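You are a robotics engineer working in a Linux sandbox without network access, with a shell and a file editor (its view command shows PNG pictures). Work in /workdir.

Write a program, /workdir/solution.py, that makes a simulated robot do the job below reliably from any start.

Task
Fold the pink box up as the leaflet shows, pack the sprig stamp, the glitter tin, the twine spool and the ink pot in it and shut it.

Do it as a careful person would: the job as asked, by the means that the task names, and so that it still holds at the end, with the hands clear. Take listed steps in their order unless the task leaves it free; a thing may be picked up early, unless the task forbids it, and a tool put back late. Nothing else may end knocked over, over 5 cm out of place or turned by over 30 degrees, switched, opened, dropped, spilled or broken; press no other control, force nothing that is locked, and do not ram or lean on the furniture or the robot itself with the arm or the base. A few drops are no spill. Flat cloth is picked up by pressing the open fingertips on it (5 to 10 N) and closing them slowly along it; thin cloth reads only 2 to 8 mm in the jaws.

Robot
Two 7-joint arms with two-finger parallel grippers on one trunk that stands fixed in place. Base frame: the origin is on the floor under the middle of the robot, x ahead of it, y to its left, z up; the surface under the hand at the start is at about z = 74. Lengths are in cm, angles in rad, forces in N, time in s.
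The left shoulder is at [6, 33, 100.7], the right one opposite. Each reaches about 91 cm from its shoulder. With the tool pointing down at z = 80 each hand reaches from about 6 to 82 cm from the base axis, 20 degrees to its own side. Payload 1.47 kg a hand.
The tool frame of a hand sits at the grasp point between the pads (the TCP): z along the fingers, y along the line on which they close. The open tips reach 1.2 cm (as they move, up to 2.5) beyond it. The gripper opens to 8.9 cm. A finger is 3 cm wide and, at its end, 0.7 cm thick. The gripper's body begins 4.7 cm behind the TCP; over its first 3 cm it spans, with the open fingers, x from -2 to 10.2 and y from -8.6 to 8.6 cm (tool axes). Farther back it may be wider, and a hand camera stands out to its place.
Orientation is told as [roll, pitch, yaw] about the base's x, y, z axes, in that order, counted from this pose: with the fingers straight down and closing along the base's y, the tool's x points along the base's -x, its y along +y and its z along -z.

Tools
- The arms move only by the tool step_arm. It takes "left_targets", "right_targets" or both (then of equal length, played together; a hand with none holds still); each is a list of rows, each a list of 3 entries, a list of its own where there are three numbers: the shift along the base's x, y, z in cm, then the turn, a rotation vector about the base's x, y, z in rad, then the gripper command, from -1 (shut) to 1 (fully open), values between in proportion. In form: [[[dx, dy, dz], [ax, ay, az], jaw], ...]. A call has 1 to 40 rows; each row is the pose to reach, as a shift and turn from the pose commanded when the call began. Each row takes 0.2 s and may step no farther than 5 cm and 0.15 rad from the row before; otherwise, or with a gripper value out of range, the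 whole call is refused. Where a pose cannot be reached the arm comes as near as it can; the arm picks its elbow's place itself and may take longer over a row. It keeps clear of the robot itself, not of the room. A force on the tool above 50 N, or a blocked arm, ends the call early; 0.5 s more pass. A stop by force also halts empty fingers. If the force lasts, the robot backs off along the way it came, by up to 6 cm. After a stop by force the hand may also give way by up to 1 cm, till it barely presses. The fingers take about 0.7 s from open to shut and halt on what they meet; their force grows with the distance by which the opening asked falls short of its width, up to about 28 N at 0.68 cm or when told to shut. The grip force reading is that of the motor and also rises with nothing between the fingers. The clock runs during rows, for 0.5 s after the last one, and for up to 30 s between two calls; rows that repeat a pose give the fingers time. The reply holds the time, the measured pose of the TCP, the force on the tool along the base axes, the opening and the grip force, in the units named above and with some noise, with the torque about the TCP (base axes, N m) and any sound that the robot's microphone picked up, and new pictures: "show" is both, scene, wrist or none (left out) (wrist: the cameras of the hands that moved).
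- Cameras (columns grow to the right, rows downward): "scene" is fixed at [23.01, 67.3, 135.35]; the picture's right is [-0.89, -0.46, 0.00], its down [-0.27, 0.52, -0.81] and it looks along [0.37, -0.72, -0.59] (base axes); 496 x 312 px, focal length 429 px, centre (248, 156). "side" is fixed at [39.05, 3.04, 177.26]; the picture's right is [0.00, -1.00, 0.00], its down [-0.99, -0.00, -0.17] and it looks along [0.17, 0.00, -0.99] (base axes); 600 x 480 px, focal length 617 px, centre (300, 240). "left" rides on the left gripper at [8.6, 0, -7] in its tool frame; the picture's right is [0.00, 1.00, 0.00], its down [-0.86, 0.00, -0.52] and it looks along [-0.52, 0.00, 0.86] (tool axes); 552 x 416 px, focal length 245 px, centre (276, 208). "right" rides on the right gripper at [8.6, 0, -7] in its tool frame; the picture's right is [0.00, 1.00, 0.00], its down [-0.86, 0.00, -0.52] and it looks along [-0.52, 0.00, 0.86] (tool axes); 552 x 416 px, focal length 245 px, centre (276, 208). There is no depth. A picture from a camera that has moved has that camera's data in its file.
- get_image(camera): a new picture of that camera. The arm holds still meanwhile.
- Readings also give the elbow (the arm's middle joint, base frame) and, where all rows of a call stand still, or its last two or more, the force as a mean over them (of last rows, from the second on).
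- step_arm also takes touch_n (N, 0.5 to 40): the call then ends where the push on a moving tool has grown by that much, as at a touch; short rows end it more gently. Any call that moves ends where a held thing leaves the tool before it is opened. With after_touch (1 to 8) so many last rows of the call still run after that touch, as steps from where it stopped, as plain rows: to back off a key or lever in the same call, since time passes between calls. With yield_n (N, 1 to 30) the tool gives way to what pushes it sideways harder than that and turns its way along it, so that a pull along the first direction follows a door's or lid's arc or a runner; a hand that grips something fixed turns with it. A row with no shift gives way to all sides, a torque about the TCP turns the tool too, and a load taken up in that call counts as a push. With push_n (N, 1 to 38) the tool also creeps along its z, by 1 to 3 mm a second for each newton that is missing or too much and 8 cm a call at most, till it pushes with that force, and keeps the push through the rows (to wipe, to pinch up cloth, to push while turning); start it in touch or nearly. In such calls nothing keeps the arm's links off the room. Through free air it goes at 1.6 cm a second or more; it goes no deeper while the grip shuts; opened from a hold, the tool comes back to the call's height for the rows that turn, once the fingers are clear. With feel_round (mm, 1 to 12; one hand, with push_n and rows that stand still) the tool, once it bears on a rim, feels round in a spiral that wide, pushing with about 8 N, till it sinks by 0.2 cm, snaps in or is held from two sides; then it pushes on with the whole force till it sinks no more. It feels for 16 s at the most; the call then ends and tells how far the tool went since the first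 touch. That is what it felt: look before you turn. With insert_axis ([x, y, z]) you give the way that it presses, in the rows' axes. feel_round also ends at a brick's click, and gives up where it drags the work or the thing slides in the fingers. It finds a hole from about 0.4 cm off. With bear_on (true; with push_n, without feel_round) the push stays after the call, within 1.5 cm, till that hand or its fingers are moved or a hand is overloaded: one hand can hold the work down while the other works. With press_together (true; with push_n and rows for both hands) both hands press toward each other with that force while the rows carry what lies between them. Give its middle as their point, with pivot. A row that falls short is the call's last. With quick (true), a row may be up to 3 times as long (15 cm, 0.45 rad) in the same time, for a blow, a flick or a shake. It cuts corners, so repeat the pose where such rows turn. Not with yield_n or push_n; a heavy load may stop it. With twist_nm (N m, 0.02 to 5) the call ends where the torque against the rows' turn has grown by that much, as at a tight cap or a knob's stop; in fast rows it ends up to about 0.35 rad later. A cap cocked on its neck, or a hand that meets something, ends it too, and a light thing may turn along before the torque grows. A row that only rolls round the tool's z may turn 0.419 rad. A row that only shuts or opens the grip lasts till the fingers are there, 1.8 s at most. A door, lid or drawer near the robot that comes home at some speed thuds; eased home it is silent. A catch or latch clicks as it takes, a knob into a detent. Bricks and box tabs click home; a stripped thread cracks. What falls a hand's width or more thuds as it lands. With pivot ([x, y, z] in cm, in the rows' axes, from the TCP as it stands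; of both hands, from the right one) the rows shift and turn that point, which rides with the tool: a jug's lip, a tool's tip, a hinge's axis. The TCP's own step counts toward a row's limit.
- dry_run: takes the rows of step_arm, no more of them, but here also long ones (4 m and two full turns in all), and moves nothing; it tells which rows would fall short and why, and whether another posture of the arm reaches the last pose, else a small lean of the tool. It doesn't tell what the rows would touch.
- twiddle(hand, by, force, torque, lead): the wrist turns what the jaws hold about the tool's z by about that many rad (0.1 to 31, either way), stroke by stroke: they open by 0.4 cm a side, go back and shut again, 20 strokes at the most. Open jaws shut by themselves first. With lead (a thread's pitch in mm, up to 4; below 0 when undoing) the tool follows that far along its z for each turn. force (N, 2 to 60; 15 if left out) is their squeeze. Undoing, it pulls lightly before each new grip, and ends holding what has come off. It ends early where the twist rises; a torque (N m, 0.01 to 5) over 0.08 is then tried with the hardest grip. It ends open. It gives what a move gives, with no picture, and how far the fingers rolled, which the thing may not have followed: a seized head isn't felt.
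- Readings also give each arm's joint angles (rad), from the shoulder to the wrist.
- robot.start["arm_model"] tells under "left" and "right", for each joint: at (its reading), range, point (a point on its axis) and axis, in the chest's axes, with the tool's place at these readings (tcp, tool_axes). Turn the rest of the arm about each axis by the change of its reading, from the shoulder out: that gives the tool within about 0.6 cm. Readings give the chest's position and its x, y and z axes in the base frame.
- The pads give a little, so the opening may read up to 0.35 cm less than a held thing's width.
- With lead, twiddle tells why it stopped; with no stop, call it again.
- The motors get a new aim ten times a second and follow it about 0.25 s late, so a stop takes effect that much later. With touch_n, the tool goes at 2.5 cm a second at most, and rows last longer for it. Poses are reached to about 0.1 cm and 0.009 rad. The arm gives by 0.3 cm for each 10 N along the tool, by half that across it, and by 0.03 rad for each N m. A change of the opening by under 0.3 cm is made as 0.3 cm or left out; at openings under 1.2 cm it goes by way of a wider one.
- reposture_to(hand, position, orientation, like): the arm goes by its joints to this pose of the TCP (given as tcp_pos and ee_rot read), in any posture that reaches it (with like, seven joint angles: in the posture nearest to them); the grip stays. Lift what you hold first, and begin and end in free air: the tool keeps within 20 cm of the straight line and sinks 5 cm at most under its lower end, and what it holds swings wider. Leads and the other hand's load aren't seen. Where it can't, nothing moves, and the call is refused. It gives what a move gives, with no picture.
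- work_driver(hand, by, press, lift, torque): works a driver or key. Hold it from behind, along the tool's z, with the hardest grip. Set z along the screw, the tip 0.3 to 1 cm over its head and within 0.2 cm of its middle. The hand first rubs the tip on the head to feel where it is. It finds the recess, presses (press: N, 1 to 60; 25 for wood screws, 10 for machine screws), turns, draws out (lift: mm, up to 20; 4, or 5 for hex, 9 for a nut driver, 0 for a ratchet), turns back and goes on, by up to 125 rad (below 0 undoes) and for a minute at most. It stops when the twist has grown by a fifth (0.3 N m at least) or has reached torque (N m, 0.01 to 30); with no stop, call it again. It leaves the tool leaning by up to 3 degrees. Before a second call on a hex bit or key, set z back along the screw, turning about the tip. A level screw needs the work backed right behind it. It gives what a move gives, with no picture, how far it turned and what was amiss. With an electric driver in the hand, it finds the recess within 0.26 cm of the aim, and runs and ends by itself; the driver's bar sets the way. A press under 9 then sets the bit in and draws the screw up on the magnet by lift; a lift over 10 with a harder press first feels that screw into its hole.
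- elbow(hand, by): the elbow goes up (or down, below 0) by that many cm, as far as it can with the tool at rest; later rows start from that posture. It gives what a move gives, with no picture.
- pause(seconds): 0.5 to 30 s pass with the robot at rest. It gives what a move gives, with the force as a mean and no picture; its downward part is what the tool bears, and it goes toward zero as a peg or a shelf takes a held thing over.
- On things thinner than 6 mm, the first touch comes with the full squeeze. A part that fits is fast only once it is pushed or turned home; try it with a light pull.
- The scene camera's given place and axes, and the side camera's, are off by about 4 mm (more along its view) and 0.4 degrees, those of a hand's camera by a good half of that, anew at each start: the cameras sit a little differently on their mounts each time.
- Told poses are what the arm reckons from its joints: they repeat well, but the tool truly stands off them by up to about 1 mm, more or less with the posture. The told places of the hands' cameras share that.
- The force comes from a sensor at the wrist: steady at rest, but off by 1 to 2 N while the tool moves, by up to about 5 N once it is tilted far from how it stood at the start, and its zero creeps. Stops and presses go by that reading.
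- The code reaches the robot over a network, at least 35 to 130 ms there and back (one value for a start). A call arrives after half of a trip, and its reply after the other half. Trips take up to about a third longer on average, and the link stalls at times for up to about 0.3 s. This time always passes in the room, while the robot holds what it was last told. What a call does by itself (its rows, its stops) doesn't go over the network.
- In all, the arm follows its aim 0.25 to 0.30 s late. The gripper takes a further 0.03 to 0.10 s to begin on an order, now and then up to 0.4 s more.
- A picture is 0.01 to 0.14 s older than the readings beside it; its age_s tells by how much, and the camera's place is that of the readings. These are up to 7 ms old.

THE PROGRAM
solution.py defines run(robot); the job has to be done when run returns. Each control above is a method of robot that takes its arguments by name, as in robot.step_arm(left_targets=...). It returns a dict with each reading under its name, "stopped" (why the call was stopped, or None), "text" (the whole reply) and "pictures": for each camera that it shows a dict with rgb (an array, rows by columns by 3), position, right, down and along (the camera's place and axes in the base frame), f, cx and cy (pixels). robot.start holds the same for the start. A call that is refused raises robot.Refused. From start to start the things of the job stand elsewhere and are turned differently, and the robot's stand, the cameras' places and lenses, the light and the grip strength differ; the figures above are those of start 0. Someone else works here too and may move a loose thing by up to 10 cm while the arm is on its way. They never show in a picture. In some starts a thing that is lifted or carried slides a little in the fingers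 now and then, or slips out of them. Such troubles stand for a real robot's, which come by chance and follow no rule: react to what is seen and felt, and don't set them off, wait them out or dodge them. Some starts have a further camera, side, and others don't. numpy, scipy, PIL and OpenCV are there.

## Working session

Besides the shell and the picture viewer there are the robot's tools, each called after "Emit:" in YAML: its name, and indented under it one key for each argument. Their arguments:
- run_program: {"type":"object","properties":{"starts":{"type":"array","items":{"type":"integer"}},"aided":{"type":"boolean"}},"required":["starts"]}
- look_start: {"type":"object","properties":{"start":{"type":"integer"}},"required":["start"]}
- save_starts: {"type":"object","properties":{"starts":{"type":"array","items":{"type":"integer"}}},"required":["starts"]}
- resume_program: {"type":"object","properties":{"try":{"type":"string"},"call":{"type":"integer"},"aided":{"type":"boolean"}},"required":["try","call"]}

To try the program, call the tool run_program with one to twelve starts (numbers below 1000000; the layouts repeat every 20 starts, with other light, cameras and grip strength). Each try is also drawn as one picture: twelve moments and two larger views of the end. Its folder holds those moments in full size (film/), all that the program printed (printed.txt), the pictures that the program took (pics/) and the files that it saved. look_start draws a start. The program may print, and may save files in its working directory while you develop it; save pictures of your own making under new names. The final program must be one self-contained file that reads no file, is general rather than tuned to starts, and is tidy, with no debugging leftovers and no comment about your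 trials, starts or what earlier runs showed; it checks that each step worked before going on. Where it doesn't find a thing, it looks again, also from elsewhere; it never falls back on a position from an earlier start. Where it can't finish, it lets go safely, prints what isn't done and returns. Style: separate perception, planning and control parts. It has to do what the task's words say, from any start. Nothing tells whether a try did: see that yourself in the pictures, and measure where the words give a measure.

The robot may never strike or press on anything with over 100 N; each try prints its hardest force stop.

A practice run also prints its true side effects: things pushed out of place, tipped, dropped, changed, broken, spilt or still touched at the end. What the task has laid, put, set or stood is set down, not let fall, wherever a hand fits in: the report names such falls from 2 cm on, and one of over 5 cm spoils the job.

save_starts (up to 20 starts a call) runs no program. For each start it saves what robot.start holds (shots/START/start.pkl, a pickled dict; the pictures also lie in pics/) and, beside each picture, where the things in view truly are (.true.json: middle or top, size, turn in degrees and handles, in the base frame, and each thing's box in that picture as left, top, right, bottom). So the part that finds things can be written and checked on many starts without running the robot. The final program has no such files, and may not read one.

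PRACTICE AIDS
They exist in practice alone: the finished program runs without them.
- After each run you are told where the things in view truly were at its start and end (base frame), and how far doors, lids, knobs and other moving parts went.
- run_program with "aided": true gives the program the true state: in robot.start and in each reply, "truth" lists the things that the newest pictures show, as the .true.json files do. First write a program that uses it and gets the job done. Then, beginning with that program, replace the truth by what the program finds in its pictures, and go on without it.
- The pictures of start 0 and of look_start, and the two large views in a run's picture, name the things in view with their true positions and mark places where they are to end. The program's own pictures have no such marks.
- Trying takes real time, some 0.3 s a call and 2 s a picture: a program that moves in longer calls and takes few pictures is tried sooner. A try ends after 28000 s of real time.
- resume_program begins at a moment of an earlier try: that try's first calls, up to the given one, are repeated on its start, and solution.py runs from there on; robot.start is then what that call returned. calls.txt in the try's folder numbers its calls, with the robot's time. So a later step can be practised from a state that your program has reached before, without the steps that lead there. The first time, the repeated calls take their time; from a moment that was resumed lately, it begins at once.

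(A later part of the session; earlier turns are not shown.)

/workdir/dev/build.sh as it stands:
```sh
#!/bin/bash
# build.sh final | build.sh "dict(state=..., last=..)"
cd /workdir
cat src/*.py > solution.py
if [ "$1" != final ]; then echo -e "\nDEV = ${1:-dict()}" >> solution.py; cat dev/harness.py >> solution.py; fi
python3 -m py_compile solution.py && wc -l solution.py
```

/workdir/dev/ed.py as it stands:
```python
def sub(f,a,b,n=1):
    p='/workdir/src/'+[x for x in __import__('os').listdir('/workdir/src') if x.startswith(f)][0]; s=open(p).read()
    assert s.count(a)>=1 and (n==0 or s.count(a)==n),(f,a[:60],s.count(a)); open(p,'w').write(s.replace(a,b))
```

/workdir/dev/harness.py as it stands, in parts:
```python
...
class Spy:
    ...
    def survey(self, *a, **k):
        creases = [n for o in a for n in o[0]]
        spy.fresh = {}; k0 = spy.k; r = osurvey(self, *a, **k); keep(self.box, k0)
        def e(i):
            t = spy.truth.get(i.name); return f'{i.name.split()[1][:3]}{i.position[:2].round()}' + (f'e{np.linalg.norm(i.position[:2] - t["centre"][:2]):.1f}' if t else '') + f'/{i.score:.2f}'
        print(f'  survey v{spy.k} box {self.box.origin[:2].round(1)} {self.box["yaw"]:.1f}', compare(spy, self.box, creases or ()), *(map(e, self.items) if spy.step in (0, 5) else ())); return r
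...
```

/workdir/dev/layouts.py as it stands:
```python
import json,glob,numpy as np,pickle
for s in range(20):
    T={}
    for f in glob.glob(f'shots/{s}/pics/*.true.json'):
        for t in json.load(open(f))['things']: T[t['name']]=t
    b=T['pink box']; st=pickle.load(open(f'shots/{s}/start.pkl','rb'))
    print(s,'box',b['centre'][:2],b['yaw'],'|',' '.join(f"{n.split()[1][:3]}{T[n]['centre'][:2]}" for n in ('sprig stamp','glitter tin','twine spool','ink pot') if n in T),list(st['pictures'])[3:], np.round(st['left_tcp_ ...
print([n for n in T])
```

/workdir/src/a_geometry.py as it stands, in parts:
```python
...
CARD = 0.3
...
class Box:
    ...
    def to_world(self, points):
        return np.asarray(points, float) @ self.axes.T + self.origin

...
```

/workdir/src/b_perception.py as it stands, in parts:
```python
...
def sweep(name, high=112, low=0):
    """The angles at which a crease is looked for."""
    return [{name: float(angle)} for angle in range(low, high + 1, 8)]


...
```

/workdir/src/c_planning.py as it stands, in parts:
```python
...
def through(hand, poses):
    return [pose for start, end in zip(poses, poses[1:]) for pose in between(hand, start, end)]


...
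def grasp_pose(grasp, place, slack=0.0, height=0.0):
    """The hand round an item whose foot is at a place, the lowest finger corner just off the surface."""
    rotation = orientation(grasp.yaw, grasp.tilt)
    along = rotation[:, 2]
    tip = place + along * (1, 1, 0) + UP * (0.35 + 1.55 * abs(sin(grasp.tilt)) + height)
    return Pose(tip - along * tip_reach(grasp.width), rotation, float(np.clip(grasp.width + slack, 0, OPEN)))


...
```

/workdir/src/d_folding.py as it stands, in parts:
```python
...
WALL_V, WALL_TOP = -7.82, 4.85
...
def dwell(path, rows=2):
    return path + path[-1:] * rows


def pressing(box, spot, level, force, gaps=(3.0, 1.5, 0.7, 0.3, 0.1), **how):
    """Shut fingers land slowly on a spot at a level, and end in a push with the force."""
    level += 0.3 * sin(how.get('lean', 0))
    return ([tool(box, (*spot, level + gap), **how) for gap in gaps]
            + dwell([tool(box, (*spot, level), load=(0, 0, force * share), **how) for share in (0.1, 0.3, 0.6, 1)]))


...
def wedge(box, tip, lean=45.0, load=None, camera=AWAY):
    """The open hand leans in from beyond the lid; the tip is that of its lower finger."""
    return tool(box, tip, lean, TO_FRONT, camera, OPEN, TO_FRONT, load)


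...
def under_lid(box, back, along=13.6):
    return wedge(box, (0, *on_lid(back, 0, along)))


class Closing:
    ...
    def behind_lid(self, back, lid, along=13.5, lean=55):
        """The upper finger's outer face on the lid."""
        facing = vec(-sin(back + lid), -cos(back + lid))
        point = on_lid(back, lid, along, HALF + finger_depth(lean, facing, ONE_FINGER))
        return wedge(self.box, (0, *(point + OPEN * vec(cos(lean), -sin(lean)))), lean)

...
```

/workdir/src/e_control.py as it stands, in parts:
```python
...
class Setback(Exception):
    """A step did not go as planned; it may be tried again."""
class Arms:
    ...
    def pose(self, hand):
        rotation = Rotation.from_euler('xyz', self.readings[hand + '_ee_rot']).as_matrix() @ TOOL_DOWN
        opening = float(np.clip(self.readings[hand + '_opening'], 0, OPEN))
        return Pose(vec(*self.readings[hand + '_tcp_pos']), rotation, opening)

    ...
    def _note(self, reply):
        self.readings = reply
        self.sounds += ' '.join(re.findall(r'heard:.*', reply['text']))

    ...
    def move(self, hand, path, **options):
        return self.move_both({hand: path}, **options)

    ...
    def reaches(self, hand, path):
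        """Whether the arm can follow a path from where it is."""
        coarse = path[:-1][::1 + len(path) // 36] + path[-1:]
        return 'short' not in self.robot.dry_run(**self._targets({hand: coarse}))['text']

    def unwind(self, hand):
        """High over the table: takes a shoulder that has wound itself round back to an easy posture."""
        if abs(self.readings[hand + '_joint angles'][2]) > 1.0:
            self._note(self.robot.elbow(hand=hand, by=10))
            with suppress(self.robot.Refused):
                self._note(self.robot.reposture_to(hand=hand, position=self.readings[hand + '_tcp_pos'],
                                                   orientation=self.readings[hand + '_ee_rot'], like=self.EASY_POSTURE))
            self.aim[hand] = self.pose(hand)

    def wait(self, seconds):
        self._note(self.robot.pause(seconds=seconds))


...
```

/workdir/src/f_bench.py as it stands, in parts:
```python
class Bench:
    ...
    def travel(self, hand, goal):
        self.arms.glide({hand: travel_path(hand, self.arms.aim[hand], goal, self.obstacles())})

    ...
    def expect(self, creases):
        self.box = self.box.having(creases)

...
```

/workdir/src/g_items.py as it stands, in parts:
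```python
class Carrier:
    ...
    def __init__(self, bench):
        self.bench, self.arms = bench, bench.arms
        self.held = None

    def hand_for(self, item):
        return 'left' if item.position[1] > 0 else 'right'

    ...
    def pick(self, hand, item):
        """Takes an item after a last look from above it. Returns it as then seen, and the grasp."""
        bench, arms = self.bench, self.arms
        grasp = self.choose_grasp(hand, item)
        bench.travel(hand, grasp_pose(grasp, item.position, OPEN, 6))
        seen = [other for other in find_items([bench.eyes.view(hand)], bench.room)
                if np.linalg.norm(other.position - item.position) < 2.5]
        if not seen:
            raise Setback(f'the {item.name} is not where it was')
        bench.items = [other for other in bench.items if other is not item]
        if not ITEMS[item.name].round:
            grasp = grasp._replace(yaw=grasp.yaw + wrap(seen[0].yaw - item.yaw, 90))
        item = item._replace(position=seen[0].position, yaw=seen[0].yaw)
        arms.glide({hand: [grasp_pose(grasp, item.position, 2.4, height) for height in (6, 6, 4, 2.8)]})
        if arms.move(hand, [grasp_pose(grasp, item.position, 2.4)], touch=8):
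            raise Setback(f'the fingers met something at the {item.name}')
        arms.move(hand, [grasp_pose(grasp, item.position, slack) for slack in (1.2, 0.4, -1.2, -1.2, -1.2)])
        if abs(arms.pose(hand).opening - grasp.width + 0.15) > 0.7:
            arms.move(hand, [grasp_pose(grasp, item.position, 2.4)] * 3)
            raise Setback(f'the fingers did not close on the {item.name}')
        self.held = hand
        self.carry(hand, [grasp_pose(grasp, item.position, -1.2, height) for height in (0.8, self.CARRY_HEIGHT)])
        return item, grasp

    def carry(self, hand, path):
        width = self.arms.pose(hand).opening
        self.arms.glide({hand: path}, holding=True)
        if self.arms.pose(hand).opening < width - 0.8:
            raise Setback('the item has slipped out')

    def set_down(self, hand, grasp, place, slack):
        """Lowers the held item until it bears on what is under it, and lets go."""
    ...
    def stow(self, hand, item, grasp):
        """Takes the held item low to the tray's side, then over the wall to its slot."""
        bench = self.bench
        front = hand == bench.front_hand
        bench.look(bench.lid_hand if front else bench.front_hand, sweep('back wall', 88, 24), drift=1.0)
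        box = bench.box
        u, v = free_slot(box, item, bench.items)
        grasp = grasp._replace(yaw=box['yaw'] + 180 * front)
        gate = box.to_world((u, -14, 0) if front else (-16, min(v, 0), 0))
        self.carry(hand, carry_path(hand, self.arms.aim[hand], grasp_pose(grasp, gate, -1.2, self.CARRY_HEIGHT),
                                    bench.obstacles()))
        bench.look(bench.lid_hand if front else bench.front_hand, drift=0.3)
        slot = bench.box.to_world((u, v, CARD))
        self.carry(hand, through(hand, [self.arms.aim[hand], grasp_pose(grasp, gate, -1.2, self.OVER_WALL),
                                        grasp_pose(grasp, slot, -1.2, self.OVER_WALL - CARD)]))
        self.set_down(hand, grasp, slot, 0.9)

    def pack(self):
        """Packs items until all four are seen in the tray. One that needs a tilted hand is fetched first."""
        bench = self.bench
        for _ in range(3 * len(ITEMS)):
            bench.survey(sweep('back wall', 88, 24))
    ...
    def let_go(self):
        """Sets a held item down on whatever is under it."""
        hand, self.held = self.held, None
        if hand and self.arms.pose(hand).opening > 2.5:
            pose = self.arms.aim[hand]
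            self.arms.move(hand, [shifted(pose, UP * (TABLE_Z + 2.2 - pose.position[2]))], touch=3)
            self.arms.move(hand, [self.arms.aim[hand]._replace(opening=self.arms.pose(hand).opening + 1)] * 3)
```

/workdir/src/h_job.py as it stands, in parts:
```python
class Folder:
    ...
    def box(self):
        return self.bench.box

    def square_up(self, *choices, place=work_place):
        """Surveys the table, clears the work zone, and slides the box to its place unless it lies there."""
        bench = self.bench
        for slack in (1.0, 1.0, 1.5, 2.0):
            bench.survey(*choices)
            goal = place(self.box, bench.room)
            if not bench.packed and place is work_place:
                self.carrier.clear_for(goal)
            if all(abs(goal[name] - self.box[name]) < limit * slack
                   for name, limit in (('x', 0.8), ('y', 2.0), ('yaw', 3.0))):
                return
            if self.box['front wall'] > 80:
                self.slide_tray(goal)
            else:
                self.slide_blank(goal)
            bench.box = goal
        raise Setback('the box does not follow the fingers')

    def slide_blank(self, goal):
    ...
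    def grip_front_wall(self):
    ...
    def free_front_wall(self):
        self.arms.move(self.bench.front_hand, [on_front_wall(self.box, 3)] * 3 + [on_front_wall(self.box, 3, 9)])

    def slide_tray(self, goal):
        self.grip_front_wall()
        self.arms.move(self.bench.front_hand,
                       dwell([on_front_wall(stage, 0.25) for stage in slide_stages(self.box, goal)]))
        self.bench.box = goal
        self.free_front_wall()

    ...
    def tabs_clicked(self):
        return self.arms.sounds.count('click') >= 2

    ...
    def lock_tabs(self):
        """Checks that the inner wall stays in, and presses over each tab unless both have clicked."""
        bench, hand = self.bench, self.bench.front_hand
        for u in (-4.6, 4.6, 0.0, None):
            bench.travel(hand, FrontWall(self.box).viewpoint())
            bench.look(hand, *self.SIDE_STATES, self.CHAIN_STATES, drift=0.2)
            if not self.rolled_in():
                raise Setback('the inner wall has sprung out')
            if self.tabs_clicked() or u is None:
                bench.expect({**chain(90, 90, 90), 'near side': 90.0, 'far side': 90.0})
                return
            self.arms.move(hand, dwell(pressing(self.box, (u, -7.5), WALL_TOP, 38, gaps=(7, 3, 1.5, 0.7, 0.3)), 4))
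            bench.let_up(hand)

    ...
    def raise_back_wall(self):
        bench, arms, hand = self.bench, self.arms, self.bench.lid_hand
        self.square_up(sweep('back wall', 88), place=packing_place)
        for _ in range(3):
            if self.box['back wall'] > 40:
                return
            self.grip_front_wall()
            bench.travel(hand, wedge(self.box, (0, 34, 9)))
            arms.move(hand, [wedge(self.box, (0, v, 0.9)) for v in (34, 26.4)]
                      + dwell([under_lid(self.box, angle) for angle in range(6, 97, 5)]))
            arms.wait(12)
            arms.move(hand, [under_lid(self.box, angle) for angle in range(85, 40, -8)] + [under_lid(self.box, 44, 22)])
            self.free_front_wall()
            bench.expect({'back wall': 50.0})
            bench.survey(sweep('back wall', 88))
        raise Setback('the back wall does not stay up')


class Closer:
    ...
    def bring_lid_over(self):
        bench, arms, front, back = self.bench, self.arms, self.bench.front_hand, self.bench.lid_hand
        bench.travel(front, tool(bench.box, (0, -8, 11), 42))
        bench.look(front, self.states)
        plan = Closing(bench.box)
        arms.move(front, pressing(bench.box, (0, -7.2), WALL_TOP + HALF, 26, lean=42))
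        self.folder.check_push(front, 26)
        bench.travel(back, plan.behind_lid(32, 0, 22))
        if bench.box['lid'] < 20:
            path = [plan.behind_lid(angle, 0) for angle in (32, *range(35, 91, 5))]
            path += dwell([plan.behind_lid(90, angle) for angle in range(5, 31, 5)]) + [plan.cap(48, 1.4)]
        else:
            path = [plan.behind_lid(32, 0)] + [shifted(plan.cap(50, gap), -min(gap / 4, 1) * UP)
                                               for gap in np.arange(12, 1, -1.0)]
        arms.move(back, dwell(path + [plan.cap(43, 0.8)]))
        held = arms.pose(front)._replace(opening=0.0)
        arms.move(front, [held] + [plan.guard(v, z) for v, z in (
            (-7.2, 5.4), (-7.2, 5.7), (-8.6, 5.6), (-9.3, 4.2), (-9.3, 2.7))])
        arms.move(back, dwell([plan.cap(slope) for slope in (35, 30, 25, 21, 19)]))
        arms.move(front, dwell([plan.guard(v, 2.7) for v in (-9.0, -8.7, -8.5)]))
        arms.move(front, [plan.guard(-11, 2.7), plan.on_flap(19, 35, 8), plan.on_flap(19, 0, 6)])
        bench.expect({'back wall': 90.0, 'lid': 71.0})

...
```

View /workdir/v/m.png

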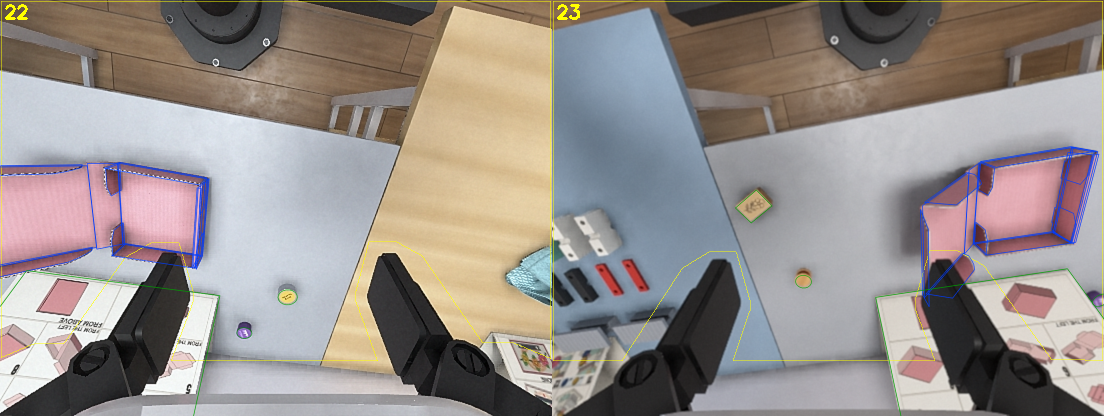

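```bash
cd /workdir; cat > /tmp/e.py <<'E'
exec(open('/workdir/dev/ed.py').read())
sub('e', """        if abs(self.readings[hand + '_joint angles'][2]) > 1.0:
            self._note(self.robot.elbow(hand=hand, by=10))
""", """        if np.abs(np.subtract(self.readings[hand + '_joint angles'], self.EASY_POSTURE)[:3]).max() > 0.5:
            self._note(self.robot.elbow(hand=hand, by=10))
""")
sub('g', """        self.held = None

    def hand_for""", """        self.held = None
        self.way_back = []

    def hand_for""")
sub('g', "        self.held = hand\n", "        self.held, self.way_back = hand, []\n")
sub('g', """        slot = bench.box.to_world((u, v, CARD))
        self.carry(hand, through(hand, [self.arms.aim[hand], grasp_pose(grasp, gate, -1.2, self.OVER_WALL),
                                        grasp_pose(grasp, slot, -1.2, self.OVER_WALL - CARD)]))
        self.set_down(hand, grasp, slot, 0.9)
""", """        slot = bench.box.to_world((u, v, CARD))
        corners = [self.arms.aim[hand], grasp_pose(grasp, gate, -1.2, self.OVER_WALL),
                   grasp_pose(grasp, slot, -1.2, self.OVER_WALL - CARD)]
        if not self.arms.reaches(hand, through(hand, corners) + [grasp_pose(grasp, slot)]):
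            raise Setback(f'the {hand} hand does not reach into the tray')
        self.way_back = corners[::-1]
        self.carry(hand, through(hand, corners))
        self.set_down(hand, grasp, slot, 0.9)
""")
sub('g', '''        """Sets a held item down on whatever is under it."""
        hand, self.held = self.held, None
        if hand and self.arms.pose(hand).opening > 2.5:
            pose''', '''        """Takes a held item back out of the tray, and sets it down on the table under it."""
        hand, self.held = self.held, None
        if hand and self.arms.pose(hand).opening > 2.9:
            if self.way_back:
                self.arms.move(hand, self.way_back)
            pose''')
sub('h', """        for slack in (1.0, 1.0, 1.5, 2.0):
            bench.survey(*choices)""", """        for slack in (1.0, 1.0, 1.5, 2.0, 2.5):
            bench.survey(*choices)""")
sub('h', """                return
            if self.box['front wall'] > 80:
                self.slide_tray(goal)""", """                return
            if slack > 2:
                raise Setback('the box does not follow the fingers')
            if self.box['front wall'] > 80:
                self.slide_tray(goal)""")
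sub('h', """            bench.box = goal
        raise Setback('the box does not follow the fingers')
""", """            bench.box = goal
""")
sub('h', '''        """Checks that the inner wall stays in, and presses over each tab unless both have clicked."""
        bench, hand = self.bench, self.bench.front_hand
        for u in (-4.6, 4.6, 0.0, None):''', '''        """Presses the wall top level, and then over each tab unless both have clicked."""
        bench, hand = self.bench, self.bench.front_hand
        for u in (0.0, -4.6, 4.6, None):''')
sub('h', "            if self.tabs_clicked() or u is None:", "            if u is None or (u and self.tabs_clicked()):")
sub('h', "dwell(pressing(self.box, (u, -7.5), WALL_TOP, 38, gaps=(7, 3, 1.5, 0.7, 0.3)), 4))", "dwell(pressing(self.box, (u, -7.5), WALL_TOP, 34, gaps=(7, 3, 1.5, 0.7, 0.3)), 4))")
sub('h', """        for _ in range(3):
            if self.box['back wall'] > 40:
                return
            self.grip_front_wall()
            bench.travel(hand, wedge(self.box, (0, 34, 9)))
            arms.move(hand, [wedge(self.box, (0, v, 0.9)) for v in (34, 26.4)]
                      + dwell([under_lid(self.box, angle) for angle in range(6, 97, 5)]))
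            arms.wait(12)
            arms.move(hand, [under_lid(self.box, angle) for angle in range(85, 40, -8)] + [under_lid(self.box, 44, 22)])
            self.free_front_wall()
            bench.expect({'back wall': 50.0})
            bench.survey(sweep('back wall', 88))
        raise Setback('the back wall does not stay up')
""", """        if self.box['back wall'] < 34:
            self.grip_front_wall()
            bench.travel(hand, wedge(self.box, (0, 34, 9)))
            arms.move(hand, [wedge(self.box, (0, v, 0.9)) for v in (34, 26.4)]
                      + dwell([under_lid(self.box, angle) for angle in range(6, 102, 5)]))
            arms.wait(12)
            arms.move(hand, [under_lid(self.box, angle) for angle in range(93, 36, -8)] + [under_lid(self.box, 37, 22)])
            self.free_front_wall()
            bench.expect({'back wall': 45.0})
            bench.survey(sweep('back wall', 88))
        if self.box['back wall'] < 34:
            raise Setback('the back wall does not stay up')
""")
sub('h', """        bench.travel(back, plan.behind_lid(32, 0, 22))
        if bench.box['lid'] < 20:
            path = [plan.behind_lid(angle, 0) for angle in (32, *range(35, 91, 5))]""", """        bench.travel(back, plan.behind_lid(30, 0, 22))
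        if bench.box['lid'] < 20:
            path = [plan.behind_lid(angle, 0) for angle in range(30, 91, 5)]""")
sub('h', "            path = [plan.behind_lid(32, 0)] + [", "            path = [plan.behind_lid(30, 0)] + [")
E
python3 /tmp/e.py
dev/build.sh "dict(retries=3)"; df -h /workdir | tail -1; du -sh runs; python3 dev/layouts.py 2>/dev/null | head -24 | cut -c1-200
```

```text
2103 solution.py
/dev/vda        252G  2.3G   79G   3% /
812M	runs
0 box [54.3, -2.1] 157.0 | sta[63.8, -23.6] tin[68.3, 29.3] spo[73.9, -31.1] pot[59.1, 29.6] ['side'] [ 43.  17. 108.] [ 41. -21. 108.]
1 box [50.2, 6.5] 174.0 | sta[46.7, -33.4] tin[70.8, 35.1] spo[65.7, -11.8] pot[83.6, 27.0] ['side'] [ 44.  23. 104.] [ 59. -25.  98.]
2 box [45.3, 9.8] -165.0 | sta[57.6, -39.5] tin[73.2, 34.6] spo[66.6, -26.3] pot[49.7, 40.0] ['side'] [ 42.  21. 108.] [ 45. -10.  98.]
3 box [48.9, 0.7] 9.0 | sta[74.0, -37.1] tin[68.0, 3.6] spo[54.7, -28.9] pot[71.4, 31.8] ['side'] [44. 13. 99.] [ 43. -18. 105.]
4 box [46.2, 12.5] 180.0 | sta[50.7, -25.9] tin[54.2, 34.6] spo[60.2, -28.7] pot[51.9, 42.0] ['side'] [ 45.  35. 104.] [ 38. -10. 107.]
5 box [51.8, 15.5] -179.0 | sta[55.8, -28.5] tin[77.4, 23.5] spo[73.5, -31.7] pot[59.2, 40.3] ['side'] [ 39.  25. 106.] [ 45. -10.  98.]
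6 box [43.4, 7.6] 167.0 | sta[51.2, -28.5] tin[33.1, 27.0] spo[58.2, -26.9] pot[66.3, 33.3] ['side'] [ 48.  24. 101.] [ 45. -12.  98.]
7 box [39.0, -2.5] 173.0 | sta[56.5, 0.8] tin[60.8, 34.0] spo[52.6, -20.1] pot[45.7, 31.7] ['side'] [44. 30. 98.] [ 37. -11. 108.]
8 box [46.4, 11.1] 143.0 | sta[60.8, -29.8] tin[74.5, 34.5] spo[45.4, -23.0] pot[60.5, 29.6] ['side'] [ 47.  25. 102.] [ 38. -10. 108.]
9 box [41.5, 0.2] -19.0 | sta[55.9, -16.9] tin[78.2, 25.5] spo[34.7, -27.8] pot[57.9, 34.9] ['side'] [ 46.  27. 100.] [ 44. -15. 104.]
10 box [56.8, 12.9] -177.0 | sta[67.4, -38.0] tin[60.8, 41.2] spo[68.7, -28.4] pot[93.1, 31.7] ['side'] [ 40.  24. 108.] [ 44. -14.  99.]
11 box [52.7, 14.3] -164.0 | sta[50.0, -22.8] tin[67.6, 40.5] spo[59.0, -23.0] pot[69.3, 21.2] ['side'] [ 39.  25. 107.] [ 44. -15. 104.]
12 box [41.0, 4.2] -175.0 | sta[56.5, -31.7] tin[38.3, 29.3] spo[70.1, -28.7] pot[63.0, 28.6] ['side'] [ 43.  16. 102.] [ 43. -16. 107.]
13 box [59.0, 4.8] 144.0 | sta[65.7, -34.3] tin[80.9, 36.6] spo[77.8, -20.0] pot[54.8, 32.2] ['side'] [ 42.  20. 103.] [ 43. -16. 103.]
14 box [39.6, 3.2] 167.0 | sta[57.0, -10.3] tin[49.1, 38.8] spo[49.8, -32.1] pot[70.4, 30.8] ['side'] [ 41.  22. 106.] [ 43. -17. 101.]
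15 box [43.3, -9.5] -15.0 | sta[73.8, -35.5] tin[65.5, 24.0] spo[40.3, -34.8] pot[34.9, 27.0] ['side'] [ 37.  12. 107.] [ 46. -26.  98.]
16 box [51.3, 2.7] -151.0 | sta[53.0, -34.4] tin[62.7, 27.7] spo[82.8, -28.2] pot[56.0, 34.1] ['side'] [ 42.  19. 107.] [ 47. -17. 101.]
17 box [44.1, 12.4] -176.0 | sta[42.3, -30.4] tin[69.9, 36.5] spo[63.1, -19.6] pot[54.5, 39.3] ['side'] [ 42.  20. 106.] [ 38. -10. 107.]
18 box [56.9, 2.7] -1.0 | sta[51.1, -21.6] tin[64.2, 42.8] spo[60.4, -42.9] pot[72.1, 37.4] ['side'] [ 43.  17. 108.] [ 45. -13. 102.]
19 box [44.8, 11.2] 145.0 | sta[49.5, -13.6] tin[68.2, 31.0] spo[52.0, -34.6] pot[55.8, 35.9] ['side'] [ 40.  23. 108.] [ 37. -14. 108.]
['pink box', 'sprig stamp', 'pink box inside', 'glitter tin', 'twine spool', 'ink pot', 'pink box left lid wing', 'pink box right front ear', 'pink box right side', 'pink box lid', 'pink box lid flap'
```

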